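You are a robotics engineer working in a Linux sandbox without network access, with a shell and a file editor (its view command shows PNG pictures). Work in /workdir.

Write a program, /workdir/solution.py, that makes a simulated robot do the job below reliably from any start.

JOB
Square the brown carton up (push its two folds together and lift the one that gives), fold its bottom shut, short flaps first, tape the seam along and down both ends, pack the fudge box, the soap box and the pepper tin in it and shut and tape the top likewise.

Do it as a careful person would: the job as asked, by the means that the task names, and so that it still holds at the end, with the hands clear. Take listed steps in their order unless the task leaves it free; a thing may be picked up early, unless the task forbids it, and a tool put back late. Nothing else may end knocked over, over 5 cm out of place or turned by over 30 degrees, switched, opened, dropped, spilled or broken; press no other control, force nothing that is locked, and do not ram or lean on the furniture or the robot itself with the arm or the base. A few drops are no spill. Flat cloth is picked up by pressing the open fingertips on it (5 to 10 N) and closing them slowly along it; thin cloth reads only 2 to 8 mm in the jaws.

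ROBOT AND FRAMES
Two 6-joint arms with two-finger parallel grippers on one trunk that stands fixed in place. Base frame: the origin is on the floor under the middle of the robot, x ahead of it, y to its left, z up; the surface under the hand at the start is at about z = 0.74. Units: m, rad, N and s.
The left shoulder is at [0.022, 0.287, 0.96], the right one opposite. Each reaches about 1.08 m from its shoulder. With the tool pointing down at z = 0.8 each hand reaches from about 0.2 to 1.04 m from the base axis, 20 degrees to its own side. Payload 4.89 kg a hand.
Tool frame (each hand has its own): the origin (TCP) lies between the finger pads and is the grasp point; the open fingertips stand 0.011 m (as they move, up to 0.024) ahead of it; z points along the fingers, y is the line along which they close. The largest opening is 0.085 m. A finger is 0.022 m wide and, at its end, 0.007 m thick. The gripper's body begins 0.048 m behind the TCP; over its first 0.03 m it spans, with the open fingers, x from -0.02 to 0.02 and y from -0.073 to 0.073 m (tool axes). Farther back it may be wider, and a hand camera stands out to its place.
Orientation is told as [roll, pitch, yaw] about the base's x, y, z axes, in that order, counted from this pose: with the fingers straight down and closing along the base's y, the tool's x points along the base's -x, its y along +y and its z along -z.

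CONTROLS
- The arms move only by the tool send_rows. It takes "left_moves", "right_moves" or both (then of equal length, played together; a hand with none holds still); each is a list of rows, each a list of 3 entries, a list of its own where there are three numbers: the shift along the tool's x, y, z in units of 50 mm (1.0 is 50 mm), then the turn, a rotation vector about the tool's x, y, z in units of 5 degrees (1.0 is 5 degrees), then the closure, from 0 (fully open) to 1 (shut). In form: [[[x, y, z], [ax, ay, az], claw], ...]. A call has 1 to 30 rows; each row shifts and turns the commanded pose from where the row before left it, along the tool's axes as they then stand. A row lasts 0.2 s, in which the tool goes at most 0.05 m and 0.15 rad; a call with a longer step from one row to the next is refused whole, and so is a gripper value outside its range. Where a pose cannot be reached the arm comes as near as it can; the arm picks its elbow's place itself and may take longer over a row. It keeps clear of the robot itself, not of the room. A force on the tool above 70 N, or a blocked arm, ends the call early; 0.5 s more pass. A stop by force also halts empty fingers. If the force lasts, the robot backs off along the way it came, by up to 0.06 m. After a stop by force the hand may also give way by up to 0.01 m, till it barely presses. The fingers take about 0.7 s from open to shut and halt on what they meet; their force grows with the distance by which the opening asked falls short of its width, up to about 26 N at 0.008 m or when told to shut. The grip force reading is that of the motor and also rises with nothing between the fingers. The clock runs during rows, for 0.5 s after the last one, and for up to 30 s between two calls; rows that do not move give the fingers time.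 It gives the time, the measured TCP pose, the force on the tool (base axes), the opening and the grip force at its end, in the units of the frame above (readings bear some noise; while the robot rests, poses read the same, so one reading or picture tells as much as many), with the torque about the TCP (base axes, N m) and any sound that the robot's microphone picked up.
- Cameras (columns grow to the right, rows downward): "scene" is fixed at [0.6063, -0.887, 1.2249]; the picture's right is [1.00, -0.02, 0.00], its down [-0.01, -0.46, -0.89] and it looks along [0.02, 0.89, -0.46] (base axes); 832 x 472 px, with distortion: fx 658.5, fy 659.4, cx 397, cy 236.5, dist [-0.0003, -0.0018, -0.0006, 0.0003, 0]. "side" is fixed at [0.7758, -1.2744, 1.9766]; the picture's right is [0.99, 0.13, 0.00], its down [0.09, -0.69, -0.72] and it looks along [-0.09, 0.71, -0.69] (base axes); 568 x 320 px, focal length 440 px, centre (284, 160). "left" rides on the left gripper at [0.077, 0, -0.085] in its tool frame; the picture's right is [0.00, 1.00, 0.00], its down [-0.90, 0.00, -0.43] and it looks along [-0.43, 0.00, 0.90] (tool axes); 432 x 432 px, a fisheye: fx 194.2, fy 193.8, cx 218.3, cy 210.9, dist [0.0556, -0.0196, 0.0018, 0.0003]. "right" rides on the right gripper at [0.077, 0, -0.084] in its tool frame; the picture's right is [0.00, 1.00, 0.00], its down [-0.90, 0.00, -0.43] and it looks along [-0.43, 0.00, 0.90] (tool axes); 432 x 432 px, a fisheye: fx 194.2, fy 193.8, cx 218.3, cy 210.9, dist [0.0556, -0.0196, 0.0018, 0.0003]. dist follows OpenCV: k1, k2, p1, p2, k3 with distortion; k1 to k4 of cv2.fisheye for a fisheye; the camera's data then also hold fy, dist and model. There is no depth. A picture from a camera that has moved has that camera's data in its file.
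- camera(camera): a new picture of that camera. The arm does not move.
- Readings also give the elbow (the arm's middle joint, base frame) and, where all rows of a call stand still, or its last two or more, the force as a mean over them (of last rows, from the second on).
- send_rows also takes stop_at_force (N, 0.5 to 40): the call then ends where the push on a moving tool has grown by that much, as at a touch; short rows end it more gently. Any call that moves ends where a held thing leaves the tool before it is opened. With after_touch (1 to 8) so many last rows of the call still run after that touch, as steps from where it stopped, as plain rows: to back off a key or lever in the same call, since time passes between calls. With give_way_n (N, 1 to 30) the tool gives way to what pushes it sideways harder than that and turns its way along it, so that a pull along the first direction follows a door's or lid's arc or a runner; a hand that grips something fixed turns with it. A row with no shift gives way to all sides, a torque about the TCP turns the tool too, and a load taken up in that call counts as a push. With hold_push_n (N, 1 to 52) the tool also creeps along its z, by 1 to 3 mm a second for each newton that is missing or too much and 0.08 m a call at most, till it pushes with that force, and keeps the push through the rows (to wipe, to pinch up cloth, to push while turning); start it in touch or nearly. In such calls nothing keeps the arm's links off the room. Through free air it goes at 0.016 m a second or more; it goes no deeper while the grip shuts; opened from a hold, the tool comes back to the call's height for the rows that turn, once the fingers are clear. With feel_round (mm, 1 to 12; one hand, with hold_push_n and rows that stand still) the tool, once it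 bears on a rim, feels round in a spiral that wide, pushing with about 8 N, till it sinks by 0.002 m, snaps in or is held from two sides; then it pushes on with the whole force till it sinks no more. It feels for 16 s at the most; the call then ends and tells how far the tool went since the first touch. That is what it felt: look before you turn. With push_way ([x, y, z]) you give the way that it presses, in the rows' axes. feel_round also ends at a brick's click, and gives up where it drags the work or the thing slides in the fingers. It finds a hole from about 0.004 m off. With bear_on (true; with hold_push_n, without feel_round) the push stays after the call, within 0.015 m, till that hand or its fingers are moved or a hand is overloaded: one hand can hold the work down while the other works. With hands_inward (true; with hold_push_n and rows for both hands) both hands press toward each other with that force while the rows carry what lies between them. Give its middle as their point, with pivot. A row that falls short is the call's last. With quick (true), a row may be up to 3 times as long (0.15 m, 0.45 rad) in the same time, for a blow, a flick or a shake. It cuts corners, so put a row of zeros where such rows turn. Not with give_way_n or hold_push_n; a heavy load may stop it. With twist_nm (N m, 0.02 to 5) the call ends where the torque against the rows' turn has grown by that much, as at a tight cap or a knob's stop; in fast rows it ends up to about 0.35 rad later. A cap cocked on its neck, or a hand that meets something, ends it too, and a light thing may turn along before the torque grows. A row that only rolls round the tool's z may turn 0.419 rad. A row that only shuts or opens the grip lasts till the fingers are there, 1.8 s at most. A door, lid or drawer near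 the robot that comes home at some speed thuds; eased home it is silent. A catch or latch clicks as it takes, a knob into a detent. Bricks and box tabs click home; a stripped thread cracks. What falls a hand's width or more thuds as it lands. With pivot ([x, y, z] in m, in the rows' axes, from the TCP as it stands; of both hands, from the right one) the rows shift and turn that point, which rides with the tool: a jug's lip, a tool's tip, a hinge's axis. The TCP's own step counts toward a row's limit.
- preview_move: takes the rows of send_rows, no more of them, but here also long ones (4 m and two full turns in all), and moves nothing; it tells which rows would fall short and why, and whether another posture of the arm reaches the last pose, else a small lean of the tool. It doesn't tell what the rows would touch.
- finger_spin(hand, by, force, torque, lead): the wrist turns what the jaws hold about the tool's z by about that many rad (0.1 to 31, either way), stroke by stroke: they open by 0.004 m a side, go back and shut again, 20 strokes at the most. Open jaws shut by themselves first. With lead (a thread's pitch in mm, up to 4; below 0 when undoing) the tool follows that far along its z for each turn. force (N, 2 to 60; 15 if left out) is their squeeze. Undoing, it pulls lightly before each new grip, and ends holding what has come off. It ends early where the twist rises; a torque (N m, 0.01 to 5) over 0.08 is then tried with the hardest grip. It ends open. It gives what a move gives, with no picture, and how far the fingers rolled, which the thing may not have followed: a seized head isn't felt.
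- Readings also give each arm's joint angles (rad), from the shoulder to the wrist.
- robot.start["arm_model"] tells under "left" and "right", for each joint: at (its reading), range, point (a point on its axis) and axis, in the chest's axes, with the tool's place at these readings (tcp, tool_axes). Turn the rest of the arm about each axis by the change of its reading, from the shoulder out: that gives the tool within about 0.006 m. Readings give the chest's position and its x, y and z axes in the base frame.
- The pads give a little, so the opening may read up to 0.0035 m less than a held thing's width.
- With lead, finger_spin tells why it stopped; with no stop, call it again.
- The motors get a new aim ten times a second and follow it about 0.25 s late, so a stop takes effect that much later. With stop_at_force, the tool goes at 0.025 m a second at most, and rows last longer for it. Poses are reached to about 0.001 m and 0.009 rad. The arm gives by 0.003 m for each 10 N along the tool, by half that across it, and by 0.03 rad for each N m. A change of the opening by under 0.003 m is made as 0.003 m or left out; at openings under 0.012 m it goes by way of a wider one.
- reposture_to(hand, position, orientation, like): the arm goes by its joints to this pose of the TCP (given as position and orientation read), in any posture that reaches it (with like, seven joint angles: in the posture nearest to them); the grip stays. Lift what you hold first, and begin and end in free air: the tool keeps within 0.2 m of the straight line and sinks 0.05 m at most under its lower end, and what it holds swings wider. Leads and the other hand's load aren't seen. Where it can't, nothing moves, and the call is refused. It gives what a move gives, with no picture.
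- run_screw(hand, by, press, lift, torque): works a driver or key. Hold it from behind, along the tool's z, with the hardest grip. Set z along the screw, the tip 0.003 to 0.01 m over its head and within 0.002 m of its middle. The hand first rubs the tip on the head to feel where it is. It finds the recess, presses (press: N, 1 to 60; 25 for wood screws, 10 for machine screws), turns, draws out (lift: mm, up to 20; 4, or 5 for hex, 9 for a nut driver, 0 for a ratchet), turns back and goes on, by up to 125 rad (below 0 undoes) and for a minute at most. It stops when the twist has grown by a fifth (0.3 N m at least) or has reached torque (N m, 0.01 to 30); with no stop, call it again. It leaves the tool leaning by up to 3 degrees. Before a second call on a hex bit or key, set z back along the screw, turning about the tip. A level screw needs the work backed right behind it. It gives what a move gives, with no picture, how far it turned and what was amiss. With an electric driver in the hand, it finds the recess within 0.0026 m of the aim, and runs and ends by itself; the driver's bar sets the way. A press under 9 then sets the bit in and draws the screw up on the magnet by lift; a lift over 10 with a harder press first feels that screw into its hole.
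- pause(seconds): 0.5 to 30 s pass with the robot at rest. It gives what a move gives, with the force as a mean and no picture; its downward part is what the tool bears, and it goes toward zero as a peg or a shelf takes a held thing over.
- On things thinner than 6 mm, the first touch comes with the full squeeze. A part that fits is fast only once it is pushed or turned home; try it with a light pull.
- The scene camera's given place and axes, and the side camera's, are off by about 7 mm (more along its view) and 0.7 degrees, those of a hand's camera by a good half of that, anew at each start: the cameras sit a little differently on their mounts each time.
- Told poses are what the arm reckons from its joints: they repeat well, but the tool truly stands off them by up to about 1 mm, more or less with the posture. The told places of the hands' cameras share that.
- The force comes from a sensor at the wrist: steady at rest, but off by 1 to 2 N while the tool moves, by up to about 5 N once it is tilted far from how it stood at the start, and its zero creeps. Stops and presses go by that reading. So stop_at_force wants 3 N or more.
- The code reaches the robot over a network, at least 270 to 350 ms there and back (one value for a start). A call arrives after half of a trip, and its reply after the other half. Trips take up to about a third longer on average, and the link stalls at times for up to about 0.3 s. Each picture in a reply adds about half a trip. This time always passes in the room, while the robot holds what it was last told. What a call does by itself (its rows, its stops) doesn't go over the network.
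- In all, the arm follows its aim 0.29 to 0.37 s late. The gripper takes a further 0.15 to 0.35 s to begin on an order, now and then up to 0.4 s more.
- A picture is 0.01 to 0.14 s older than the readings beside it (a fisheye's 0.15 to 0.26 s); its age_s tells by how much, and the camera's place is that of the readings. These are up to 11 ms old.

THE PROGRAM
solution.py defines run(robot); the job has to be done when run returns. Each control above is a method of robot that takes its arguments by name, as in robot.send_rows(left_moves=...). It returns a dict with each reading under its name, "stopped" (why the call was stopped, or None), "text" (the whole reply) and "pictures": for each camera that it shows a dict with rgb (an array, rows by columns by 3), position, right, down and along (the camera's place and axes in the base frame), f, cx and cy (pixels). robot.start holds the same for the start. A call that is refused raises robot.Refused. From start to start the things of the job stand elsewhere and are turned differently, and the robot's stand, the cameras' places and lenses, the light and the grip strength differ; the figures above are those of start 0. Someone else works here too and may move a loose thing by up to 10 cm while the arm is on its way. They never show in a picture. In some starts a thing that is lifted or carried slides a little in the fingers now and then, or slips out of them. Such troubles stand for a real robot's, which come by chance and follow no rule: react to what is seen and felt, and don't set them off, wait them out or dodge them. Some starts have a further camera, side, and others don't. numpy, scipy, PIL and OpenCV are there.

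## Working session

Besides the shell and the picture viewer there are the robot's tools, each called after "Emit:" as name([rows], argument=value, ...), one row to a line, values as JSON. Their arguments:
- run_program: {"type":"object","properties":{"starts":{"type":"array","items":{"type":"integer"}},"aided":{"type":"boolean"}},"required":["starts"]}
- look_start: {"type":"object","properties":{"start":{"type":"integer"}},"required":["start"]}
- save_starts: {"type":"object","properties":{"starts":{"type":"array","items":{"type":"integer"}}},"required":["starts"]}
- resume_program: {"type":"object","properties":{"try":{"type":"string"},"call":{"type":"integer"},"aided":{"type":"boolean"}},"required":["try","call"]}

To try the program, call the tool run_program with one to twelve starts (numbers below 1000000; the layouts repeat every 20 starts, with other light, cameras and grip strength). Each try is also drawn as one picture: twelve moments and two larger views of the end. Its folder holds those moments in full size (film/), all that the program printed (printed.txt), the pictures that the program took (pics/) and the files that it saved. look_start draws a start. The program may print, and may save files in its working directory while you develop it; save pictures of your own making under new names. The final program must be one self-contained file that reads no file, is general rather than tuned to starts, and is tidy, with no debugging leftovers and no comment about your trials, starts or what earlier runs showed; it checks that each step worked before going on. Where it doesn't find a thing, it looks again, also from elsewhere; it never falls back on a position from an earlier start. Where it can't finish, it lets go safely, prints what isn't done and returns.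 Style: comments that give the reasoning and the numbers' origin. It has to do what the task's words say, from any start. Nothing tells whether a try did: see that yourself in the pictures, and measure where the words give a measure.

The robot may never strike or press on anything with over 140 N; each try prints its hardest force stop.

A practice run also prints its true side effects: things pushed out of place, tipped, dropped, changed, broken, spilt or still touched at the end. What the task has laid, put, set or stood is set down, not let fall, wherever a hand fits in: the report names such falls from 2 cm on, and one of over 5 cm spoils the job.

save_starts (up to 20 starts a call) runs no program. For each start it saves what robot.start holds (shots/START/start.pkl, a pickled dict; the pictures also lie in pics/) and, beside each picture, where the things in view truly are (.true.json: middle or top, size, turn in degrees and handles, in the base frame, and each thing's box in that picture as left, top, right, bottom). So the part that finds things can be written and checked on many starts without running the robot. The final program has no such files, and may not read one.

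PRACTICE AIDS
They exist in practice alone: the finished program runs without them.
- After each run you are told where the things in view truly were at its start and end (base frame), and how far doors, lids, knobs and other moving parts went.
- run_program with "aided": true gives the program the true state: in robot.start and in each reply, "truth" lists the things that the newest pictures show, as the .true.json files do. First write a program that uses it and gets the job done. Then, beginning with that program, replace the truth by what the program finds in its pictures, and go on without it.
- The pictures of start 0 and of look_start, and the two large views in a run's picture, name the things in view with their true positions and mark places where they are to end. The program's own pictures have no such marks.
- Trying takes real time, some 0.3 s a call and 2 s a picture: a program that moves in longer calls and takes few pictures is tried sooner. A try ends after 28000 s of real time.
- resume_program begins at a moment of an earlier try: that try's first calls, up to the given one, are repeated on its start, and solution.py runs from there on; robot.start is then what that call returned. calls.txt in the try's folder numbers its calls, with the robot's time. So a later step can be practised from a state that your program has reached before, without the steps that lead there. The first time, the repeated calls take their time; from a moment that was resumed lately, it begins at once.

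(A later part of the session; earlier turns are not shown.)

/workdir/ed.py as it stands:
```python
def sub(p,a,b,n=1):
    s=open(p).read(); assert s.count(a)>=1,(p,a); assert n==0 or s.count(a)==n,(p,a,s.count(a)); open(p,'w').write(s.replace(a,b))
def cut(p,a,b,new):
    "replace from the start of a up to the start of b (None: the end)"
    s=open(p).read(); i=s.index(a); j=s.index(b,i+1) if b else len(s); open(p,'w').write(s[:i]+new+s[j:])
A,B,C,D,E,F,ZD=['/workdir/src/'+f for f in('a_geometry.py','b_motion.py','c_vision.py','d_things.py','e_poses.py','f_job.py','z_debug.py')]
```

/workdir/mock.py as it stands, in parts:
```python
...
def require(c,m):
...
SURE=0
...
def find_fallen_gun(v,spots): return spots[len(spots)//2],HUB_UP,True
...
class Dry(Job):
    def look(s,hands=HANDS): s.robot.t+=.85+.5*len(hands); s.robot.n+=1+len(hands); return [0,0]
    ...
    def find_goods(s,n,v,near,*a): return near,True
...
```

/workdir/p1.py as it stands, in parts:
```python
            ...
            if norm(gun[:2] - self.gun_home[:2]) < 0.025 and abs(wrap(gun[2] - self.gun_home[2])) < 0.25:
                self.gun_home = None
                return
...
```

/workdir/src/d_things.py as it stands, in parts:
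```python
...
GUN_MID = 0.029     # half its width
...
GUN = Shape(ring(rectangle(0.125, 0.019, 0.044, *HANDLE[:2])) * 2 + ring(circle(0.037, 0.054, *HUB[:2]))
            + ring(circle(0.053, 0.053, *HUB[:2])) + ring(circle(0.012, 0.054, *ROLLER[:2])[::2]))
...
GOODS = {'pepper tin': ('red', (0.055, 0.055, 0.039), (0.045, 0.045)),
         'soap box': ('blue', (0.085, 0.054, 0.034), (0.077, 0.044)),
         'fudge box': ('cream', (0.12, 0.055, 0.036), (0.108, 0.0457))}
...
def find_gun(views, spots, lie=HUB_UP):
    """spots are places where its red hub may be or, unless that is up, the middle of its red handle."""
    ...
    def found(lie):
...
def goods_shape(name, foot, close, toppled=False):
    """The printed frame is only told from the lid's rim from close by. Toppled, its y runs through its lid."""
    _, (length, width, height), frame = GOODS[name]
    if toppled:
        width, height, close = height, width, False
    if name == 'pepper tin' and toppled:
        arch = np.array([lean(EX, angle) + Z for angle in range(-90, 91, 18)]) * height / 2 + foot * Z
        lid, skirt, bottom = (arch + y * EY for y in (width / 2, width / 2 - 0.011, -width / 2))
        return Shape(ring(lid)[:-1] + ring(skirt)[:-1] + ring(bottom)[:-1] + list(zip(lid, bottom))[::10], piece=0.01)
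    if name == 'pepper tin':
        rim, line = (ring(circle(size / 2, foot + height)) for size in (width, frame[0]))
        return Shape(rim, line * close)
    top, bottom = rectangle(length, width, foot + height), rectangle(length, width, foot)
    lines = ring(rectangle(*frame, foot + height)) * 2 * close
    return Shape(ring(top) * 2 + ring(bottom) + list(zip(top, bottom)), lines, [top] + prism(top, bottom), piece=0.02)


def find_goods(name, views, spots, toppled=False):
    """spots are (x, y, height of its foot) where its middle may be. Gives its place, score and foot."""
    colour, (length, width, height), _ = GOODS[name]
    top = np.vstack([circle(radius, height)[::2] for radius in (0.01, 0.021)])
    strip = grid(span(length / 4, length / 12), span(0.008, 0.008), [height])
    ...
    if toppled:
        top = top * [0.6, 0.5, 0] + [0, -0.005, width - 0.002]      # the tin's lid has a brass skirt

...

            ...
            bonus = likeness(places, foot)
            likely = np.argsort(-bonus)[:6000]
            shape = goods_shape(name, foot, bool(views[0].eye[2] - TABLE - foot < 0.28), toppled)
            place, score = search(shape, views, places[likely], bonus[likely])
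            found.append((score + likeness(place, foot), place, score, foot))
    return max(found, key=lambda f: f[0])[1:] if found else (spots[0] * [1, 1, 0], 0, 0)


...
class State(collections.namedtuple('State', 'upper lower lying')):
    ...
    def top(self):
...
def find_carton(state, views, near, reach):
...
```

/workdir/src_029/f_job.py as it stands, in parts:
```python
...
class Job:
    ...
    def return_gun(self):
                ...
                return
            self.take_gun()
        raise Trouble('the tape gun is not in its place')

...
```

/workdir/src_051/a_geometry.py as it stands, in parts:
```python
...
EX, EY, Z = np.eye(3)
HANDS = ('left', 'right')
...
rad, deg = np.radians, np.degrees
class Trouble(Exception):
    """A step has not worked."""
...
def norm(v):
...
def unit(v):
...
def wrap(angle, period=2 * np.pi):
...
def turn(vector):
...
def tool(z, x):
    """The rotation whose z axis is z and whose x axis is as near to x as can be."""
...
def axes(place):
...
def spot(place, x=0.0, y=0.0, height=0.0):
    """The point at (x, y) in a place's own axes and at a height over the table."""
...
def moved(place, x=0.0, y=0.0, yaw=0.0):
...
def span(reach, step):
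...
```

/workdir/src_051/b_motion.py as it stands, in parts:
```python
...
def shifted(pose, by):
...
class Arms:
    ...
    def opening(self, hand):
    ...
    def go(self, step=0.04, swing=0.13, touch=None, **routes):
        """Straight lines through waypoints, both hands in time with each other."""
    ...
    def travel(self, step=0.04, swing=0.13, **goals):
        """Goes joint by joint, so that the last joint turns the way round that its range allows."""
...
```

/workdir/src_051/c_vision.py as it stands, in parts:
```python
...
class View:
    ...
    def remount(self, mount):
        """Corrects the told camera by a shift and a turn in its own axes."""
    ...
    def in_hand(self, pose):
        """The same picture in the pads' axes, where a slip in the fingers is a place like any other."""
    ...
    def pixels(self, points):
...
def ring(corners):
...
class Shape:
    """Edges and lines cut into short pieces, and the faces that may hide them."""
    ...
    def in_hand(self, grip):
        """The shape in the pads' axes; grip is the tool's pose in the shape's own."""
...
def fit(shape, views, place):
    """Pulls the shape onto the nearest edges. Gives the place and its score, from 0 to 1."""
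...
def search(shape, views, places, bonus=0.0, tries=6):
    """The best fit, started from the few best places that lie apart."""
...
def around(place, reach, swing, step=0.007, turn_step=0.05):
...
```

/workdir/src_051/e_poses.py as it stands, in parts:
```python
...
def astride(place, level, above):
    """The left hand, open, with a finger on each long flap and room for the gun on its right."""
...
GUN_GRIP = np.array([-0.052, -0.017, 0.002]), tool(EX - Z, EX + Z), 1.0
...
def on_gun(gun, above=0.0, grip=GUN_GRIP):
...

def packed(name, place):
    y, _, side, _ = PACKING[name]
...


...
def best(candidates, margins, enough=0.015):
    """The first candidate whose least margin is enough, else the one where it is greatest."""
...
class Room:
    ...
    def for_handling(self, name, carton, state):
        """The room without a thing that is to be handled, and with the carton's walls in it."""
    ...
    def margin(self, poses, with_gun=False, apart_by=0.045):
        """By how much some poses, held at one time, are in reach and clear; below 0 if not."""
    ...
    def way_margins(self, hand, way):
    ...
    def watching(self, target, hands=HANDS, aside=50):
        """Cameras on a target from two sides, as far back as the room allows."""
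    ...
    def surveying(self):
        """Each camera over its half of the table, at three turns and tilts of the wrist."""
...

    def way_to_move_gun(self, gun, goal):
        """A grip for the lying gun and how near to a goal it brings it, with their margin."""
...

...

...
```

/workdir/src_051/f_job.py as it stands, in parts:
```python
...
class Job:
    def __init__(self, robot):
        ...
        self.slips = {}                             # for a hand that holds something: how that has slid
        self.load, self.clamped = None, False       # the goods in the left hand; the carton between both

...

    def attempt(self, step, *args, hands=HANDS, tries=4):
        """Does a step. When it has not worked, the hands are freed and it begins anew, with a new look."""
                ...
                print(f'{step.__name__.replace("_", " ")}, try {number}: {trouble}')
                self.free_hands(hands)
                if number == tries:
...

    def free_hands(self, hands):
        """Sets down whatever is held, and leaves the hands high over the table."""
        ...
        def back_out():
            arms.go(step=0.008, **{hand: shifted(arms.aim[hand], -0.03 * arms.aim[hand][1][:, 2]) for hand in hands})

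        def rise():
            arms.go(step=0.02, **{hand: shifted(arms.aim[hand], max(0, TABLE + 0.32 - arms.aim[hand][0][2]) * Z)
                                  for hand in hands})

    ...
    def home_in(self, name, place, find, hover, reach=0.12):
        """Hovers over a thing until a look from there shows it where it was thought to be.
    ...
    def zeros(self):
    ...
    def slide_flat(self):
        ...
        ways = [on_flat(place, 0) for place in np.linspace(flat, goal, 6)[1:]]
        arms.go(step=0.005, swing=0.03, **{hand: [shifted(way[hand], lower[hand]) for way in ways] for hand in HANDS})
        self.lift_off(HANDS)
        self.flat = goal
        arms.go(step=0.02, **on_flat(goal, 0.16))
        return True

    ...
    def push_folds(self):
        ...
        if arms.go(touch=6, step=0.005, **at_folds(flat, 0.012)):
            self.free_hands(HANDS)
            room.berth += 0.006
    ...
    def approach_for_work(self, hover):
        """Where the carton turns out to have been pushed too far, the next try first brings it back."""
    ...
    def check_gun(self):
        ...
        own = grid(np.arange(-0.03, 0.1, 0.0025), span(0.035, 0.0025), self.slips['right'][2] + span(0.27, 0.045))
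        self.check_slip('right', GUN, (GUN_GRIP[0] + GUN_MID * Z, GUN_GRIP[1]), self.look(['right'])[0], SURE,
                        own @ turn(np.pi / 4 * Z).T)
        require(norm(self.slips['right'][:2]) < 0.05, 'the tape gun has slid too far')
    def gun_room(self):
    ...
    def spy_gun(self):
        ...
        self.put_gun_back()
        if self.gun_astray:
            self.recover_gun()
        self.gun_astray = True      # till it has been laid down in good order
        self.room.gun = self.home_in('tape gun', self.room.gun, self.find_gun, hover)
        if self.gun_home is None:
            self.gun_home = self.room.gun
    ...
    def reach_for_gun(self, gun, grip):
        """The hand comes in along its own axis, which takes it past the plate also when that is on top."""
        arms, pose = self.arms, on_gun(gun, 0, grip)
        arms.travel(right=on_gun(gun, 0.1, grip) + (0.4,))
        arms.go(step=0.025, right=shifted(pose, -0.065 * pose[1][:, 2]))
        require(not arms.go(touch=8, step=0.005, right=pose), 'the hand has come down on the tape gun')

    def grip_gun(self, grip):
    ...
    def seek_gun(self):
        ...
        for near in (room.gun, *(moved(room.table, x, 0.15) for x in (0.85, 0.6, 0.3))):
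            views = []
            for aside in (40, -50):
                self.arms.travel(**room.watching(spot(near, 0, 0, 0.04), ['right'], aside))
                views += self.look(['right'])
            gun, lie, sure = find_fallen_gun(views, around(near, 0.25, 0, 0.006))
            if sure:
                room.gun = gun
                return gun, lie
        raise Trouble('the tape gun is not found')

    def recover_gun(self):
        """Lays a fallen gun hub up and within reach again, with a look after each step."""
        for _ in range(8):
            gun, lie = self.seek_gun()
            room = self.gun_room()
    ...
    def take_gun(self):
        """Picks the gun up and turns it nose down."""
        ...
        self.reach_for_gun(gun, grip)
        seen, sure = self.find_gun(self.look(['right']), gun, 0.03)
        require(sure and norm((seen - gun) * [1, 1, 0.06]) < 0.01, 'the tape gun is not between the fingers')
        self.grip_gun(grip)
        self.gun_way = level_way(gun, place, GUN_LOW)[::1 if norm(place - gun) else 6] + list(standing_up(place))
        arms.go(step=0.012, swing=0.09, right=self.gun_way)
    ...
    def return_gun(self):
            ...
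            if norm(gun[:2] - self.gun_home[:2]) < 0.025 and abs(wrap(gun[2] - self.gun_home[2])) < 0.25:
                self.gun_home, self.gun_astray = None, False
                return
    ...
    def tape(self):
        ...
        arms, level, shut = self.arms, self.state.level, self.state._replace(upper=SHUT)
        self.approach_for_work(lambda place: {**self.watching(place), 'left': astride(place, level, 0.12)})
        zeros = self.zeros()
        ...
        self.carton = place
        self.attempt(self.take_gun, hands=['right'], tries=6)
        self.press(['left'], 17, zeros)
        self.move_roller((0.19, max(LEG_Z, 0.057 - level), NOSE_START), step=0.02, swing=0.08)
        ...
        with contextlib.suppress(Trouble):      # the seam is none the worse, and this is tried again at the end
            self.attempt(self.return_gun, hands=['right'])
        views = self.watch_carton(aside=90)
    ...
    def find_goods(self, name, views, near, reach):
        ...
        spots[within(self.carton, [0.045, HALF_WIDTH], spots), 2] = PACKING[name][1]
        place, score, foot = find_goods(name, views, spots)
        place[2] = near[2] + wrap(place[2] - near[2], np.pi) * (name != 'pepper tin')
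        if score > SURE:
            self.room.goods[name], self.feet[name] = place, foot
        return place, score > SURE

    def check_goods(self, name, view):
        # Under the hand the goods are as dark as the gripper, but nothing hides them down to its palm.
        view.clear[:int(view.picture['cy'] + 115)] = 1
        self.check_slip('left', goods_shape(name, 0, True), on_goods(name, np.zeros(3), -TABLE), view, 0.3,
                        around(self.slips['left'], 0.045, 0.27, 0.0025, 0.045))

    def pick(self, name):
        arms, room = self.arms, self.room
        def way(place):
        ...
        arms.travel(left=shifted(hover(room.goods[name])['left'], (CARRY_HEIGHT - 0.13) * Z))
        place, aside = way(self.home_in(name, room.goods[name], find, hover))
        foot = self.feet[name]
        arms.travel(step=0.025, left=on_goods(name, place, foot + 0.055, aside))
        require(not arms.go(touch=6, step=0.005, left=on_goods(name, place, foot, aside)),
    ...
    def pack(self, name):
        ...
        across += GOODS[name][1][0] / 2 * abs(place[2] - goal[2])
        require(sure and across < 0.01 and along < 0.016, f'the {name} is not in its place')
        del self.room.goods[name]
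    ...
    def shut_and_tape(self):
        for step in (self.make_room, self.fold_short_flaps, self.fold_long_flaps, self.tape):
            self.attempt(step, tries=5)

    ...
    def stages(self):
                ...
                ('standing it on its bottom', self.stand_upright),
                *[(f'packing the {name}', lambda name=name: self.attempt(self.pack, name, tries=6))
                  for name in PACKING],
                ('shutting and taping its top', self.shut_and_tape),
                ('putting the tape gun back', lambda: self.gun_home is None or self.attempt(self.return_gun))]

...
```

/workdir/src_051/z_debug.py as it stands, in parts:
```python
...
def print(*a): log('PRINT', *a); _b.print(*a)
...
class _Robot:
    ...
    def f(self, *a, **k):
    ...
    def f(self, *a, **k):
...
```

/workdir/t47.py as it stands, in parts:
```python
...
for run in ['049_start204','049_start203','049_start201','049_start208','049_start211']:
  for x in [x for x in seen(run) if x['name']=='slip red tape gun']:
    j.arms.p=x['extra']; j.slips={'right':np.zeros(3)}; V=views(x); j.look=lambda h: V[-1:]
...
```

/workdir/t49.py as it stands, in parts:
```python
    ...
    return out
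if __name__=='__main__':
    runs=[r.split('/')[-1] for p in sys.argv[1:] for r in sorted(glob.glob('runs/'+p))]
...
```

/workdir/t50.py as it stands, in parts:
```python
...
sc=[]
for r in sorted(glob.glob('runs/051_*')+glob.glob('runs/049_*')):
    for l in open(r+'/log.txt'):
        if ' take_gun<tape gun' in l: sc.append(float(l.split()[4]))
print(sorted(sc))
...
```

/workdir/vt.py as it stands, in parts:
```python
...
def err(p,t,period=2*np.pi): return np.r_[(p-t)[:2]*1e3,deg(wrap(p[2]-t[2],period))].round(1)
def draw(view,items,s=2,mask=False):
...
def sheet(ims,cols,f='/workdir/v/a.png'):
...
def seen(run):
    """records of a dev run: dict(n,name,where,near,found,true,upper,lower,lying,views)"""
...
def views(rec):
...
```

View /workdir/v/a.png

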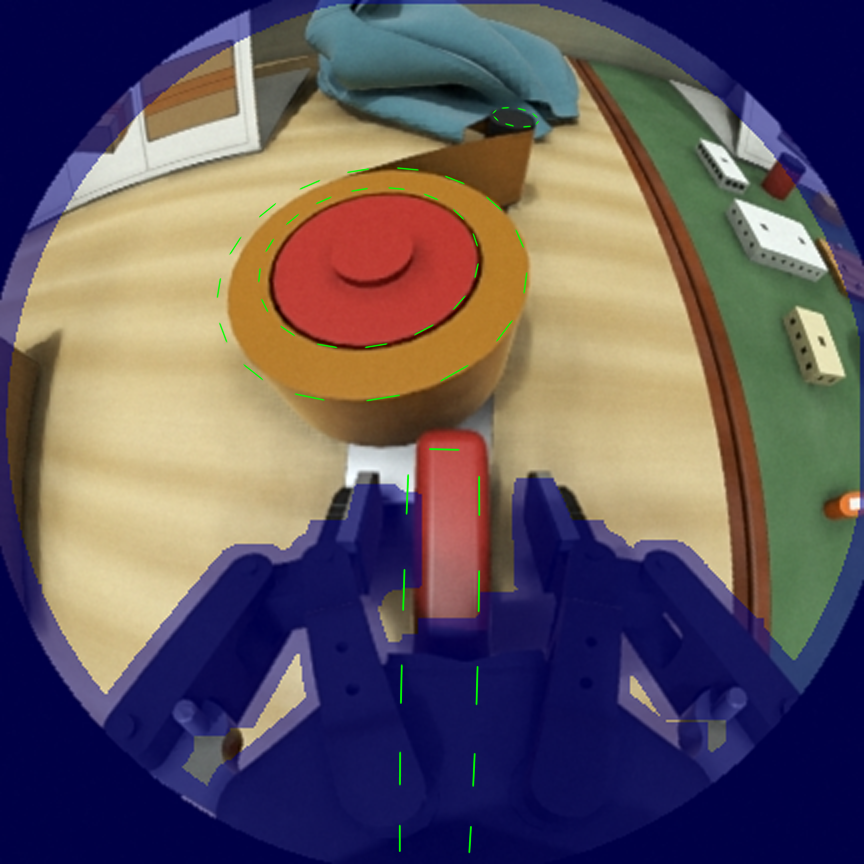

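```bash
cd /workdir; grep -n "def remount" -A7 src/c_vision.py; sed -n 10,24p src/c_vision.py; cat > e2.py <<'EOF'
from ed import *
sub(D,'''        lid, skirt, bottom = (arch + y * EY for y in (width / 2, width / 2 - 0.011, -width / 2))
        return Shape(ring(lid)[:-1] + ring(skirt)[:-1] + ring(bottom)[:-1] + list(zip(lid, bottom))[::10], piece=0.01)
''','''        lid, bottom = arch + width / 2 * EY, arch - width / 2 * EY
        return Shape(ring(lid)[:-1] + ring(bottom)[:-1] + list(zip(lid, bottom))[::10], piece=0.01)
''')
EOF
python3 e2.py; timeout 570 python3 t49.py '051_start300' | grep "0.22"; cat > t51.py <<'EOF'
from vt import *
from multiprocessing import Pool
import sys
AX=int(sys.argv[1])
def one(run):
    R=seen(run); g=[x for x in R if x['name']=='gun' and x['where'].startswith('take_gun')]
    if not g: return run
    out=[]
    for x in g[:2]:
        V=views(x); res=[]
        for d in span(0.01,0.002):
            m=x['mounts']['right'].copy(); m[AX]+=d; V[0].remount(m); p,s=search(GUN,V,around(x['near'],0.008,0.05,0.002,0.025),tries=2); res.append((s,d))
        out.append((max(res),res[5][0]))
    d=out[0][0][1]; m0=g[0]['mounts']['right']; m=m0.copy(); m[AX]+=d
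    sl=[]; ce=[]
    for x in R:
        if x['name']=='slip red tape gun':
            v=views(x)[-1]; row=[]
            for mm in (m0,m):
                v.remount(mm); p,s=search(GUN.in_hand((GUN_GRIP[0]+GUN_MID*Z,GUN_GRIP[1])),[v.in_hand(x['extra'])],around(np.zeros(3),0.015,0.1,0.0025,0.045),tries=3); row+=[s,norm(p[:2])*1e3]
            sl.append(row)
        if x['name']=='carton' and x['where'].startswith('expect') and len(x['files'])==2 and not np.isnan(x['true'][0]):
            V=views(x); row=[]
            for mm in (m0,m):
                V[1].remount(mm); p,s=find_carton(x['state'],V,x['found'],0.008); row+=[s,norm((p-x['true'])[:2])*1e3]
            ce.append(row)
    return '%s m%5.1f '%(run,m0[AX]*1e3)+' '.join('%.2f->%.2f @%3.0f'%(o[1],o[0][0],o[0][1]*1e3) for o in out)+' slip '+str(np.mean(sl,0).round(2) if sl else '')+' carton '+str(np.mean(ce,0).round(2))
if __name__=='__main__':
    for l in Pool(2).map(one,[r.split('/')[-1] for r in sorted(glob.glob('runs/051_*')+glob.glob('runs/049_*'))]): print(l)
EOF
time timeout 500 python3 t51.py 5
```

```text
31:    def remount(self, mount):
32-        """Corrects the told camera by a shift and a turn in its own axes."""
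33-        told = np.array([self.picture[k] for k in ('right', 'down', 'along')], float)
34-        self.eye = self.picture['position'] + mount[:3] @ told
35-        self.axes = turn(mount[3:]).T @ told
36-
37-    def in_hand(self, pose):
38-        """The same picture in the pads' axes, where a slip in the fingers is a place like any other."""
class View:
    """A hand camera's picture, made ready for measuring."""

    def __init__(self, picture, mount=np.zeros(6), wood=None):
        self.picture, self.wood = picture, wood
        self.remount(mount)
        rgb = np.asarray(picture['rgb'], np.float32)
        # Logarithms make a contrast the same in light and shade and under any colour cast.
        self.sharp, self.soft = (np.log(cv2.GaussianBlur(rgb, (0, 0), s) + 8) for s in (0.7, 1.5))
        grey = self.sharp.mean(-1)
        self.detail = cv2.GaussianBlur(np.abs(grey - cv2.GaussianBlur(grey, (0, 0), 2)), (0, 0), 2)
        rows, columns = np.indices(rgb.shape[:2])
        # The black gripper fills the picture from the fingertips down; the lens ends at 1.1 rad.
        bright = np.exp(self.sharp.max(-1))
        black = (bright < 0.3 * np.percentile(bright, 95)) & (np.ptp(self.soft, axis=-1) < 0.8)
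pepper tin 1 flat min/mean 0.76 0.76 toppled mean/max 0.54 0.54 least lead [0.22] t [0.092 0.111]
('051_start300', 357, 'pepper tin') [  0.225   0.422   0.498   0.      0.028   0.084   0.108 -39.448]
('051_start300', 360, 'pepper tin') [  0.224   0.261   0.434   0.003   0.022   0.094   0.099 147.587]
('051_start300', 366, 'pepper tin') [  0.225   0.257   0.485   0.002   0.011   0.088   0.101 159.562]
('051_start300', 372, 'pepper tin') [  0.225   0.265   0.437   0.002   0.013   0.089   0.11  142.039]
('051_start300', 378, 'pepper tin') [  0.224   0.292   0.404   0.002   0.004   0.095   0.111 141.339]
('051_start300', 392, 'pepper tin') [  0.225   0.282   0.427   0.002   0.025   0.094   0.103 -23.231]
('051_start300', 398, 'pepper tin') [  0.225   0.266   0.421   0.002   0.014   0.096   0.104 143.15 ]
049_start201 m -1.7 0.55->0.58 @ 10 0.56->0.57 @ -6 slip [0.6  3.61 0.55 5.14] carton [0.6  1.76 0.58 2.12]
049_start202
049_start203 m  1.6 0.68->0.72 @-10 0.70->0.72 @  8 slip [0.64 2.24 0.62 2.41] carton [0.6  1.31 0.58 1.52]
049_start204 m  8.6 0.74->0.74 @ -4 0.70->0.74 @  6 slip [0.47 7.01 0.47 6.47] carton [0.65 1.29 0.64 1.15]
049_start207 m  2.7 0.68->0.69 @  6 0.68->0.69 @ -2 slip [0.52 5.13 0.5  5.8 ] carton [0.54 2.22 0.55 2.23]
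049_start208 m -0.7 0.67->0.70 @-10 0.68->0.69 @-10 slip [0.62 9.08 0.64 8.52] carton [0.67 1.63 0.64 1.64]
049_start210 m  0.1 0.58->0.61 @ 10 0.52->0.59 @  8 slip [ 0.55 10.46  0.52 12.33] carton [0.59 1.99 0.58 2.78]
049_start211 m  8.1 0.61->0.66 @  4 0.61->0.65 @  4 slip [0.58 4.05 0.56 4.44] carton [0.6  2.53 0.6  2.23]
049_start212 m -2.5 0.58->0.59 @ -6 0.59->0.60 @  6 slip [0.64 2.23 0.65 2.14] carton [0.6  1.39 0.59 1.62]
049_start213 m -3.2 0.62->0.63 @-10 0.66->0.67 @-10 slip [0.61 3.08 0.56 2.29] carton [0.57 1.6  0.54 1.81]
049_start217 m -2.3 0.52->0.52 @  0 0.51->0.52 @ -2 slip [0.52 3.84 0.52 3.84] carton [0.56 1.37 0.56 1.37]
049_start219 m -2.1 0.57->0.61 @ -8 0.63->0.65 @ -8 slip [0.61 3.77 0.63 2.86] carton [0.63 1.58 0.62 1.4 ]
051_start202 m -0.3 0.53->0.55 @ -6 0.54->0.56 @ -8 slip [0.59 2.93 0.61 2.75] carton [0.63 1.27 0.62 1.16]
051_start300 m -1.4 0.71->0.72 @-10 slip [0.58 5.51 0.6  4.22] carton [0.62 1.02 0.62 1.22]
051_start301 m  5.4 0.53->0.55 @  4 0.56->0.56 @  2 slip [0.67 2.84 0.65 3.03] carton [0.6  1.31 0.59 1.5 ]
051_start304 m  4.6 0.70->0.71 @-10 0.71->0.76 @ -6 slip [0.65 4.02 0.64 3.37] carton [0.58 1.25 0.58 1.35]
051_start305 m -6.8 0.40->0.42 @  4 slip  carton [0.58 2.14 0.59 2.07]
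051_start306
051_start309 m  4.0 0.58->0.60 @-10 0.54->0.55 @ -8 slip [0.54 4.13 0.57 3.43] carton [0.56 0.79 0.55 1.  ]
051_start311 m -5.7 0.59->0.61 @  8 0.58->0.60 @  8 slip [0.65 2.27 0.62 2.16] carton [0.57 1.73 0.58 1.54]
051_start312 m -2.4 0.66->0.70 @-10 0.66->0.67 @ -4 slip [0.57 3.15 0.57 2.54] carton [0.54 2.4  0.52 1.8 ]
051_start315 m  2.3 0.71->0.72 @ 10 0.70->0.71 @ 10 slip [0.62 3.18 0.6  4.03] carton [0.59 1.31 0.59 1.15]
051_start316 m  4.0 0.55->0.56 @ -8 0.51->0.55 @  4 slip [0.56 2.43 0.57 2.14] carton [0.6  1.45 0.59 1.17]
051_start318 m -3.1 0.72->0.76 @ 10 0.71->0.74 @ 10 slip [0.58 3.54 0.53 5.49] carton [0.61 1.91 0.58 2.45]
real	1m10.063s
user	2m14.576s
sys	0m0.643s
```

```bash
cd /workdir; timeout 500 python3 t51.py 2 | cut -c4-
```

```text
_start201 m  4.6 0.55->0.75 @  2 0.56->0.72 @  2 slip [0.6  3.61 0.6  5.88] carton [0.6  1.76 0.6  2.32]
_start202
_start203 m -1.9 0.68->0.68 @  0 0.70->0.70 @  0 slip [0.64 2.24 0.64 2.24] carton [0.6  1.31 0.6  1.31]
_start204 m  0.9 0.74->0.74 @  0 0.70->0.70 @  0 slip [0.47 7.01 0.47 7.01] carton [0.65 1.29 0.65 1.29]
_start207 m  6.1 0.68->0.68 @  0 0.68->0.68 @  0 slip [0.52 5.13 0.52 5.13] carton [0.54 2.22 0.54 2.22]
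_start208 m -1.6 0.67->0.71 @  2 0.68->0.68 @  0 slip [ 0.62  9.08  0.62 10.45] carton [0.67 1.63 0.66 2.  ]
_start210 m -4.4 0.58->0.69 @ -2 0.52->0.76 @ -2 slip [ 0.55 10.46  0.55  8.91] carton [0.59 1.99 0.57 2.53]
_start211 m  2.8 0.61->0.63 @  2 0.61->0.68 @  2 slip [0.58 4.05 0.58 5.82] carton [0.6  2.53 0.58 2.7 ]
_start212 m  0.4 0.58->0.66 @  2 0.59->0.70 @  2 slip [0.64 2.23 0.64 3.47] carton [0.6  1.39 0.57 1.73]
_start213 m -1.7 0.62->0.65 @  2 0.66->0.66 @  0 slip [0.61 3.08 0.62 1.83] carton [0.57 1.6  0.57 1.57]
_start217 m -0.6 0.52->0.64 @  2 0.51->0.62 @  2 slip [0.52 3.84 0.53 5.22] carton [0.56 1.37 0.56 1.53]
_start219 m -3.7 0.57->0.72 @  2 0.63->0.70 @  2 slip [0.61 3.77 0.6  5.43] carton [0.63 1.58 0.62 1.34]
_start202 m -0.2 0.53->0.66 @  2 0.54->0.70 @  2 slip [0.59 2.93 0.59 4.03] carton [0.63 1.27 0.64 1.23]
_start300 m -4.4 0.71->0.71 @  0 slip [0.58 5.51 0.58 5.51] carton [0.62 1.02 0.62 1.02]
_start301 m -1.9 0.53->0.69 @  2 0.56->0.69 @  2 slip [0.67 2.84 0.66 3.83] carton [0.6  1.31 0.61 1.91]
_start304 m  2.4 0.70->0.70 @  0 0.71->0.71 @  0 slip [0.65 4.02 0.65 4.02] carton [0.58 1.25 0.58 1.25]
_start305 m -1.6 0.40->0.73 @ -4 slip  carton [0.58 2.14 0.57 1.41]
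_start306
_start309 m  5.6 0.58->0.61 @  2 0.54->0.66 @  2 slip [0.54 4.13 0.54 6.07] carton [0.56 0.79 0.56 1.34]
_start311 m  5.5 0.59->0.66 @  2 0.58->0.66 @  2 slip [0.65 2.27 0.65 2.23] carton [0.57 1.73 0.58 1.78]
_start312 m  0.3 0.66->0.66 @  0 0.66->0.66 @  0 slip [0.57 3.15 0.57 3.15] carton [0.54 2.4  0.54 2.4 ]
_start315 m  8.3 0.71->0.71 @  0 0.70->0.70 @  0 slip [0.62 3.18 0.62 3.18] carton [0.59 1.31 0.59 1.31]
_start316 m  2.9 0.55->0.67 @  2 0.51->0.68 @  2 slip [0.56 2.43 0.56 3.56] carton [0.6  1.45 0.6  1.46]
_start318 m  6.5 0.72->0.72 @  0 0.71->0.71 @  0 slip [0.58 3.54 0.58 3.54] carton [0.61 1.91 0.61 1.91]
```

```bash
cd /workdir; cat > t52.py <<'EOF'
from vt import *
R=[x for x in seen('051_start300') if x['name']=='pepper tin' and x['n'] in (357,360,366,363)]
ims=[]
for x in R:
    v=views(x)[0]; t=x['true'].copy(); sh=goods_shape('pepper tin',0,False,True)
    p,s=fit(sh,[v],t); print(err(p,t),s)
    im=draw(v,[(sh,t)],5); c=(v.pixels(spot(t,0,0,0.03))*5).astype(int); ims.append(im[c[1]-150:c[1]+150,c[0]-150:c[0]+150])
sheet(ims,4)
EOF
python3 t52.py
```

```text
[-3.7  2.9 -2.7] 0.5959886862577808
[ 0.6  0.2 -0.6] 0.5749304752954829
[0.  2.1 2. ] 0.5929969051837394
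[-0.4  1.1 -0.8] 0.596771681760442
```

View /workdir/v/a.png

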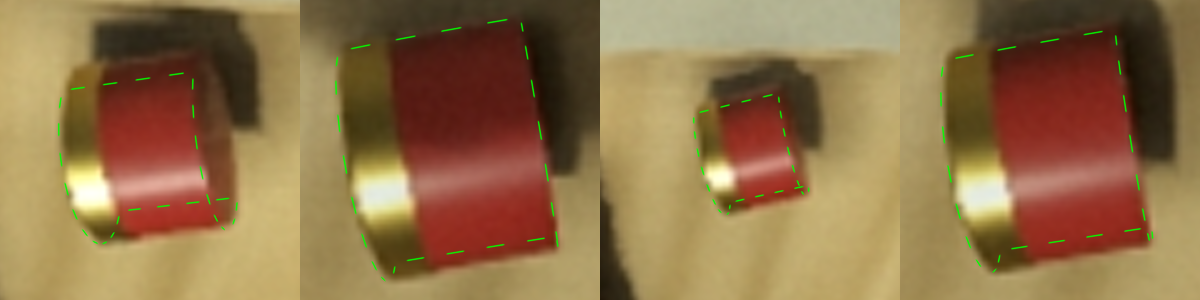

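```bash
cd /workdir; cat > e2.py <<'EOF'
from ed import *
sub(D,'''        lid, bottom = arch + width / 2 * EY, arch - width / 2 * EY
        return Shape(ring(lid)[:-1] + ring(bottom)[:-1] + list(zip(lid, bottom))[::10], piece=0.01)
''','''        lid, skirt, bottom = (arch + y * EY for y in (width / 2, width / 2 - 0.01, -width / 2))
        return Shape(ring(lid)[:-1] + ring(skirt)[:-1] + ring(bottom)[:-1] + list(zip(lid, bottom))[::10], piece=0.01)
''')
sub(D,"top = top * [0.6, 0.5, 0] + [0, -0.005, width - 0.002]      # the tin's lid has a brass skirt","top = top * [0.8, 0.8, 0] + (width - 0.005) * Z")
sub(D,"place, score = search(shape, views, places[likely], bonus[likely])\n            found.append((score + likeness","place, score = search(shape, views, places[likely], bonus[likely], 6 + 10 * toppled)\n            found.append((score + likeness")
sub(D,"likely = np.argsort(-bonus)[:6000]","likely = np.argsort(-bonus)[:6000 + 6000 * toppled]")
EOF
python3 e2.py; timeout 570 python3 t49.py '051_*' '049_*' '032_*'| grep -v "0\.41"
```

```text
pepper tin 43 flat min/mean 0.53 0.7 toppled mean/max 0.49 0.55 least lead [0.02 0.06 0.08 0.08 0.08] t [0.108 0.314]
soap box 41 flat min/mean 0.52 0.71 toppled mean/max 0.49 0.62 least lead [-0.06 -0.02 -0.    0.03  0.03] t [0.213 0.332]
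fudge box 37 flat min/mean 0.32 0.68 toppled mean/max 0.4 0.51 least lead [-0.02  0.03  0.03  0.04  0.05] t [0.301 0.432]
('051_start300', 357, 'pepper tin') [  0.225   0.422   0.485   0.      0.028   0.093   0.289 -38.368]
('051_start300', 360, 'pepper tin') [  0.224   0.261   0.579   0.003   0.001   0.102   0.3   160.091]
('051_start300', 366, 'pepper tin') [  0.225   0.257   0.612   0.002   0.001   0.102   0.31  161.114]
('051_start300', 372, 'pepper tin') [  0.225   0.265   0.531   0.002   0.012   0.096   0.294 155.309]
('051_start300', 378, 'pepper tin') [  0.224   0.292   0.53    0.002   0.013   0.108   0.283 155.247]
('051_start300', 392, 'pepper tin') [  0.225   0.282   0.614   0.002   0.002   0.099   0.292 161.466]
('051_start300', 398, 'pepper tin') [  0.225   0.266   0.537   0.002   0.012   0.109   0.288 155.02 ]
('051_start301', 278, 'fudge box') [  0.224   0.46    0.428   0.007   0.049   0.271   0.387 142.142]
('051_start318', 282, 'fudge box') [  0.224   0.553   0.508   0.021   0.042   0.276   0.38  134.914]
('032_start114', 313, 'soap box') [  0.218   0.573   0.546   0.003   0.016   0.213   0.302 136.614]
('032_start115', 328, 'fudge box') [ 0.225  0.325  0.349  0.046  0.06   0.258  0.389 29.58 ]
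('032_start118', 262, 'fudge box') [  0.224   0.479   0.448   0.022   0.043   0.243   0.38  134.507]
('032_start118', 307, 'soap box') [  0.221   0.607   0.58    0.008   0.008   0.186   0.28  118.34 ]
('032_start118', 335, 'soap box') [  0.222   0.602   0.623   0.008   0.01    0.187   0.279 119.938]
('032_start118', 338, 'soap box') [  0.221   0.518   0.581   0.006   0.007   0.19    0.287 120.883]
('032_start118', 364, 'soap box') [  0.223   0.611   0.613   0.007   0.012   0.179   0.277 118.792]
```

```bash
cd /workdir; cat > e2.py <<'EOF'
from ed import *
sub(D,'''            place, score = search(shape, views, places[likely], bonus[likely], 6 + 10 * toppled)
''','''            place, score = search(shape, views, places[likely], bonus[likely])
            if toppled:     # the edge of a lid's skirt is easily taken for the end
                place, score = max((fit(shape, views, moved(place, 0, y)) for y in span(0.011, 0.011)),
                                   key=lambda f: f[1])
''')
sub(D,"[:6000 + 6000 * toppled]","[:6000]")
sub(E,'''def packed(name, place):''','''def tipping_goods(name, place, foot, side, camera):
    """The left hand takes toppled goods by lid and bottom, and leans them past the 35 degrees where they tip."""
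    (x, y), (_, width, height) = axes(place), GOODS[name][1]
    edge = spot(place, 0, side * height / 2, foot)
    grip = spot(place, 0, 0, foot + width), tool(-Z, camera * x)
    turns = [turn(rad(angle) * np.cross(Z, side * y)) for angle in (17, 34, 50)]
    leant = [(edge + q @ (grip[0] - edge) + 0.002 * Z, q @ grip[1]) for q in turns]
    return [shifted(grip, 0.06 * Z) + (0.15,), grip + (0.15,), *leant, shifted(leant[-1], 0.06 * turns[-1] @ Z)]


def packed(name, place):''')
sub(E,'''    def way_to_move_gun(self, gun, goal):''','''    def way_to_tip(self, name, place, foot):
        """Lid up, if there is room on that side."""
        ways = (tipping_goods(name, place, foot, side, camera) for side in (-1, 1) for camera in (1, -1))
        return best(ways, lambda way: self.way_margins('left', way), 0.003)

    def way_to_move_gun(self, gun, goal):''')
sub(F,'''        place, score, foot = find_goods(name, views, spots)
        place[2] = near[2] + wrap(place[2] - near[2], np.pi) * (name != 'pepper tin')
        if score > SURE:
            self.room.goods[name], self.feet[name] = place, foot
''','''        place, score, foot = find_goods(name, views, spots)
        # What has been in the hand may have fallen on its side. That shape fits flat goods nearly as well as their own.
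        other = find_goods(name, views, spots, True) if name in self.homes else (place, 0, foot)
        toppled = other[1] > score + 0.1
        if toppled:
            place, score, foot = other
        else:
            place[2] = near[2] + wrap(place[2] - near[2], np.pi) * (name != 'pepper tin')
        if score > SURE:
            self.room.goods[name], self.feet[name], self.toppled = place, foot, toppled
''')
sub(F,'''        self.load, self.clamped = None, False ''','''        self.toppled = False                        # the goods that were last seen lie on their side
        self.load, self.clamped = None, False ''')
sub(F,'''        place, aside = way(self.home_in(name, room.goods[name], find, hover))
        foot = self.feet[name]
''','''        place = self.home_in(name, room.goods[name], find, hover)
        if self.toppled:
            self.lay_flat(name, place)
            raise Trouble(f'the {name} lay on its side')
        (place, aside), foot = way(place), self.feet[name]
''')
sub(F,'''    def pick(self, name):''','''    def lay_flat(self, name, place):
        arms, room = self.arms, self.room.for_handling(name, self.carton, self.state)
        (above, grip, *leant, away), margin = room.way_to_tip(name, place, self.feet[name])
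        require(margin > -0.01, f'there is no room to lay the {name} flat')
        arms.travel(step=0.025, left=above)
        require(not arms.go(touch=6, step=0.005, left=grip), f'the hand has come down on the {name}')
        try:
            arms.grip('left', 1)
            require(abs(arms.opening('left') - GOODS[name][1][2]) < 0.006, f'the {name} is not in the jaws')
            arms.go(step=0.008, swing=0.06, left=leant)
        finally:
            arms.grip('left', 0.4)
        arms.go(step=0.006, left=away)

    def pick(self, name):''')
sub(F,"require(sure and across < 0.01 and along < 0.016,","require(sure and not self.toppled and across < 0.01 and along < 0.016,")
sub(F,"self.attempt(self.pack, name, tries=6)","self.attempt(self.pack, name, tries=8)")

# the gun
sub(F,'''        self.gun_astray = True      # till it has been laid down in good order
        self.room.gun = self.home_in('tape gun', self.room.gun, self.find_gun, hover)
''','''        self.gun_astray = True      # unless it is found
        self.room.gun = self.home_in('tape gun', self.room.gun, self.find_gun, hover)
        self.gun_astray = False
''')
sub(F,'''        """The hand comes in along its own axis, which takes it past the plate also when that is on top."""
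        arms, pose = self.arms, on_gun(gun, 0, grip)
        arms.travel(right=on_gun(gun, 0.1, grip) + (0.4,))
        arms.go(step=0.025, right=shifted(pose, -0.065 * pose[1][:, 2]))
''','''        """Where the arm has room, the hand comes in along its own axis: that takes it past a plate on top."""
        arms, room, pose = self.arms, self.gun_room(), on_gun(gun, 0, grip)
        leads = (shifted(pose, 0.065 * unit(steeper * Z - pose[1][:, 2])) for steeper in (0, 1, 10))
        arms.travel(right=on_gun(gun, 0.1, grip) + (0.4,))
        arms.go(step=0.025, right=best(leads, lambda lead: [room.margin({'right': lead})], 0.005)[0])
''')
sub(F,'''            views = []
            for aside in (40, -50):
                self.arms.travel(**room.watching(spot(near, 0, 0, 0.04), ['right'], aside))
                views += self.look(['right'])
            gun, lie, sure = find_fallen_gun(views, around(near, 0.25, 0, 0.006))
''','''            views = []
            for aside in (40, -50, 90, -5):
                if len(views) < 2:
                    with contextlib.suppress(Trouble):
                        self.arms.travel(**room.watching(spot(near, 0, 0, 0.04), ['right'], aside))
                        views += self.look(['right'])
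            require(views, 'the tape gun cannot be looked for')
            gun, lie, sure = find_fallen_gun(views, around(near, 0.25, 0, 0.006))
''')
sub(F,'''        """Lays a fallen gun hub up and within reach again, with a look after each step."""
''','''        """Lays a fallen gun hub up and within reach again, with a look after each step."""
        self.free_hands(HANDS)
''')
sub(F,'''        seen, sure = self.find_gun(self.look(['right']), gun, 0.03)
        require(sure and norm((seen - gun) * [1, 1, 0.06]) < 0.01, 'the tape gun is not between the fingers')
        self.grip_gun(grip)
''','''        view = self.look(['right'])[0]

        def seen_there(nearer):
            # From so close, an error of 3 mm in the camera's distance spoils the fit.
            view.remount(self.mounts['right'] + [0, 0, nearer, 0, 0, 0])
            seen, sure = self.find_gun([view], gun, 0.03)
            return sure and norm((seen - gun) * [1, 1, 0.06]) < 0.01

        require(any(map(seen_there, (0, 0.003, -0.003, 0.006, -0.006))), 'the tape gun is not between the fingers')
        self.grip_gun(grip)
        self.gun_astray = True      # till it has been laid down in good order
''')
sub(F,"self.look(['right'])[0], SURE,\n                        own @","self.look(['right'])[0], 0.33,\n                        own @")
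sub(F,"self.gun_home, self.gun_astray = None, False","self.gun_home = None")
sub(F,'''        self.approach_for_work(lambda place: {**self.watching(place), 'left': astride(''','''        if self.gun_astray:
            self.attempt(self.spy_gun)      # while the left arm can keep out of the way
        self.approach_for_work(lambda place: {**self.watching(place), 'left': astride(''')
sub(F,"        self.attempt(self.take_gun, hands=['right'], tries=6)\n","        self.take_gun()\n")
sub(F,"self.attempt(self.return_gun, hands=['right'])","self.attempt(self.return_gun)")
sub(F,"            self.attempt(step, tries=5)","            self.attempt(step, tries=6)")
sub(F,"def attempt(self, step, *args, hands=HANDS, tries=4):","def attempt(self, step, *args, tries=4):")
sub(F,"self.free_hands(hands)","self.free_hands()")
sub(F,"def free_hands(self, hands):","def free_hands(self):")
sub(F,"free_hands(HANDS)","free_hands()",0)
sub(F,'''-0.03 * arms.aim[hand][1][:, 2]) for hand in hands})''','''-0.03 * arms.aim[hand][1][:, 2]) for hand in HANDS})''')
sub(F,'''* Z)
                                  for hand in hands})

        def park():
            arms.travel(**{hand: list(self.room.surveying())[-1][hand] for hand in hands})''','''* Z)
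                                  for hand in HANDS})

        def park():
            arms.travel(**list(self.room.surveying())[-1])''')
EOF
python3 e2.py; python3 chk.py | grep -v "unused local\|undefined top"; timeout 570 python3 t49.py '051_start300' | grep "0\.22"; cat mock.py | head -70
```

```text
unused run
('051_start300', 357, 'pepper tin') [  0.225   0.422   0.477   0.      0.028   0.107   0.177 -38.109]
('051_start300', 360, 'pepper tin') [  0.224   0.261   0.583   0.003   0.001   0.108   0.178 161.987]
('051_start300', 366, 'pepper tin') [  0.225   0.257   0.445   0.002   0.021   0.099   0.178 146.408]
('051_start300', 372, 'pepper tin') [   0.225    0.265    0.319    0.002    0.011    0.095    0.181 -134.485]
('051_start300', 378, 'pepper tin') [   0.224    0.292    0.455    0.002    0.021    0.101    0.17  -110.145]
('051_start300', 392, 'pepper tin') [  0.225   0.282   0.535   0.002   0.012   0.101   0.174 156.3  ]
('051_start300', 398, 'pepper tin') [  0.225   0.266   0.541   0.002   0.012   0.108   0.17  155.12 ]
# dry run of the job's moves over the layouts: reach and clearances only
import sys,glob,pickle,time,inspect,numpy as np
for f in sorted(glob.glob('/workdir/src/[a-f]_*.py')): exec(compile(open(f).read(),f,'exec'),globals())
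np.set_printoptions(precision=3,suppress=True,linewidth=200)
def require(c,m):
    if not c and ('room' in m or 'reach' in m): print('   REQUIRE',m,where())
    if not c and 'meet' in m: print('   MEET',where())
    if not c and 'reach' in m: raise Trouble(m)
def where():
    st=[(f.function,f.lineno) for f in inspect.stack(0) if f.filename.endswith('f_job.py') and f.function not in('<lambda>','<genexpr>','work','shut_and_tape','attempt','move_roller','roll','go','sweep','sweep_flaps')]
    return '<'.join('%s:%d'%s for s in st[:3])
def fingers2(p,R,c):
    o=.0425*(1-c)+.004
    return np.array([np.r_[p+R@[0,s*(o+e),z],r] for s in(-1,1) for z,e,r in((.008,0,.009),(-.012,.003,.011),(-.032,.008,.013))]+[np.r_[p+R@[-.038,0,-.1],.018]])
class Robot:
    class Refused(Exception): pass
    def __init__(s,k):
        s.start=pickle.load(open(f'/workdir/shots/{k}/start.pkl','rb')); s.r=dict(s.start); s.t=0; s.rep={}; s.n=0
        a=Arms(s); s.P={h:a.pose(h) for h in HANDS}; s.c={h:0 for h in HANDS}; s.q={h:joints(h,s.P[h]) for h in HANDS}
    def note(s,kind,v,lim):
        if v<lim:
            key=(s.w,kind,s.job.state.lower if s.job.carton is not None else None)
            if key not in s.rep or v<s.rep[key]: s.rep[key]=v
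    def pause(s,seconds): s.t+=seconds+.35; s.n+=1; return s.r
    def send_rows(s,stop_at_force=None,**k):
        s.w=where(); j=s.job; s.n+=1; s.t+=.85
        for i in range(len(list(k.values())[0])):
            dt=.2
            for h in HANDS:
                if h+'_moves' not in k: continue
                d,w,c=k[h+'_moves'][i]; d=np.array(d)*.05; w=rad(np.array(w)*5)
                assert norm(d)<=.05 and norm(w)<=.15,(s.w,d,w)
                if stop_at_force: dt=max(dt,norm(d)/.025)
                p,R=s.P[h]; s.P[h]=(p+R@d,R@turn(w)); s.c[h]=c; q=joints(h,s.P[h])
                if q is None: s.note(h+' unreachable',-1,0)
                else:
                    s.note(h+' jump',.35-abs(q-s.q[h]).max(),0); s.q[h]=q
                    s.note(h+' joint',.1*min(q[2]-.2,(q-JOINT_MIN).min(),(JOINT_MAX-q).min()),.003)
            s.t+=dt
            B={h:balls(h,s.q[h]) for h in HANDS}; F={h:fingers2(*s.P[h],s.c[h]) for h in HANDS}
            if 'right' in j.slips: F['right']=np.vstack([F['right'],gun_balls(s.P['right'])])
            s.note('arms',gap(B['left'],B['right']),.03); s.note('fingers-arm',min(gap(F['left'],B['right']),gap(B['left'],F['right']),gap(F['left'],F['right'])),.012)
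            room=s.room
            for h in HANDS:
                if h+'_moves' not in k: continue
                g=room.gap_to_fixed(B[h])
                if g<.008: i=int(np.argmin([room.gap_to_fixed(b[None]) for b in B[h]])); s.note(h+' fixed ball %d'%i,g,.008); s.last=to_own(room.table,B[h][i,:3]).round(2)
                s.note(h+' loose',room.gap_to_loose(B[h],'right' not in j.slips and 'gun' not in s.w),.0)
                if 'gun' not in s.w and not any(t in s.w for t in ('pack','pick')): s.note(h+' fing loose',room.gap_to_loose(F[h],'right' not in j.slips),.004)
                if j.carton is not None and any(t in s.w.split('<')[0] for t in('home_in','put_gun','spy_gun','pack','pick','set_down','take_gun','reach_for_gun','release_gun')):
                    hw=.136 if j.state.lying else HALF_WIDTH
                    body=np.vstack([B[h],F[h]])
                    if any(t in s.w for t in('pack','pick')):
                        T=j.state.top; bl=[([a*HALF_LENGTH-.002,-hw,0],[a*HALF_LENGTH+.002,hw,T]) for a in(-1,1)]+[([-HALF_LENGTH,a*(hw-.002)-.002,0],[HALF_LENGTH,a*(hw-.002)+.002,T]) for a in(-1,1)]
                        s.note(h+' walls',gap_to_blocks(body,j.carton,bl),.006)
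                    else: s.note(h+' carton',gap_to_blocks(body,j.carton,[([-HALF_LENGTH,-hw,0],[HALF_LENGTH,hw,j.state.top])]),.015)
        for h in HANDS:
            s.r[h+'_position']=s.P[h][0]; s.r[h+'_orientation']=Rotation.from_matrix(s.P[h][1]@np.diag([-1.,1,-1])).as_euler('xyz')
        s.r['right_opening']=.022; s.r['left_opening']=.055
        return s.r
def fit(shape,views,place): return place,1
def find_carton(st,v,near,reach): return near,1
SURE=0
def find_skew(v,base,reach): return base,0,1
def find_fallen_gun(v,spots): return spots[len(spots)//2],HUB_UP,True
def taped_shares(*a): return [1]
class Dry(Job):
    def look(s,hands=HANDS): s.robot.t+=.85+.5*len(hands); s.robot.n+=1+len(hands); return [0,0]
    def survey(s):
        l=s.l; s.robot.room=s.room=r=Room(l['table'],l['free']); r.gun=l['gun']; r.goods={n:l[n] for n in GOODS}; r.board=np.r_[l['soap box'][:2],l['fudge box'][2]]; s.flat=l['flat']
```

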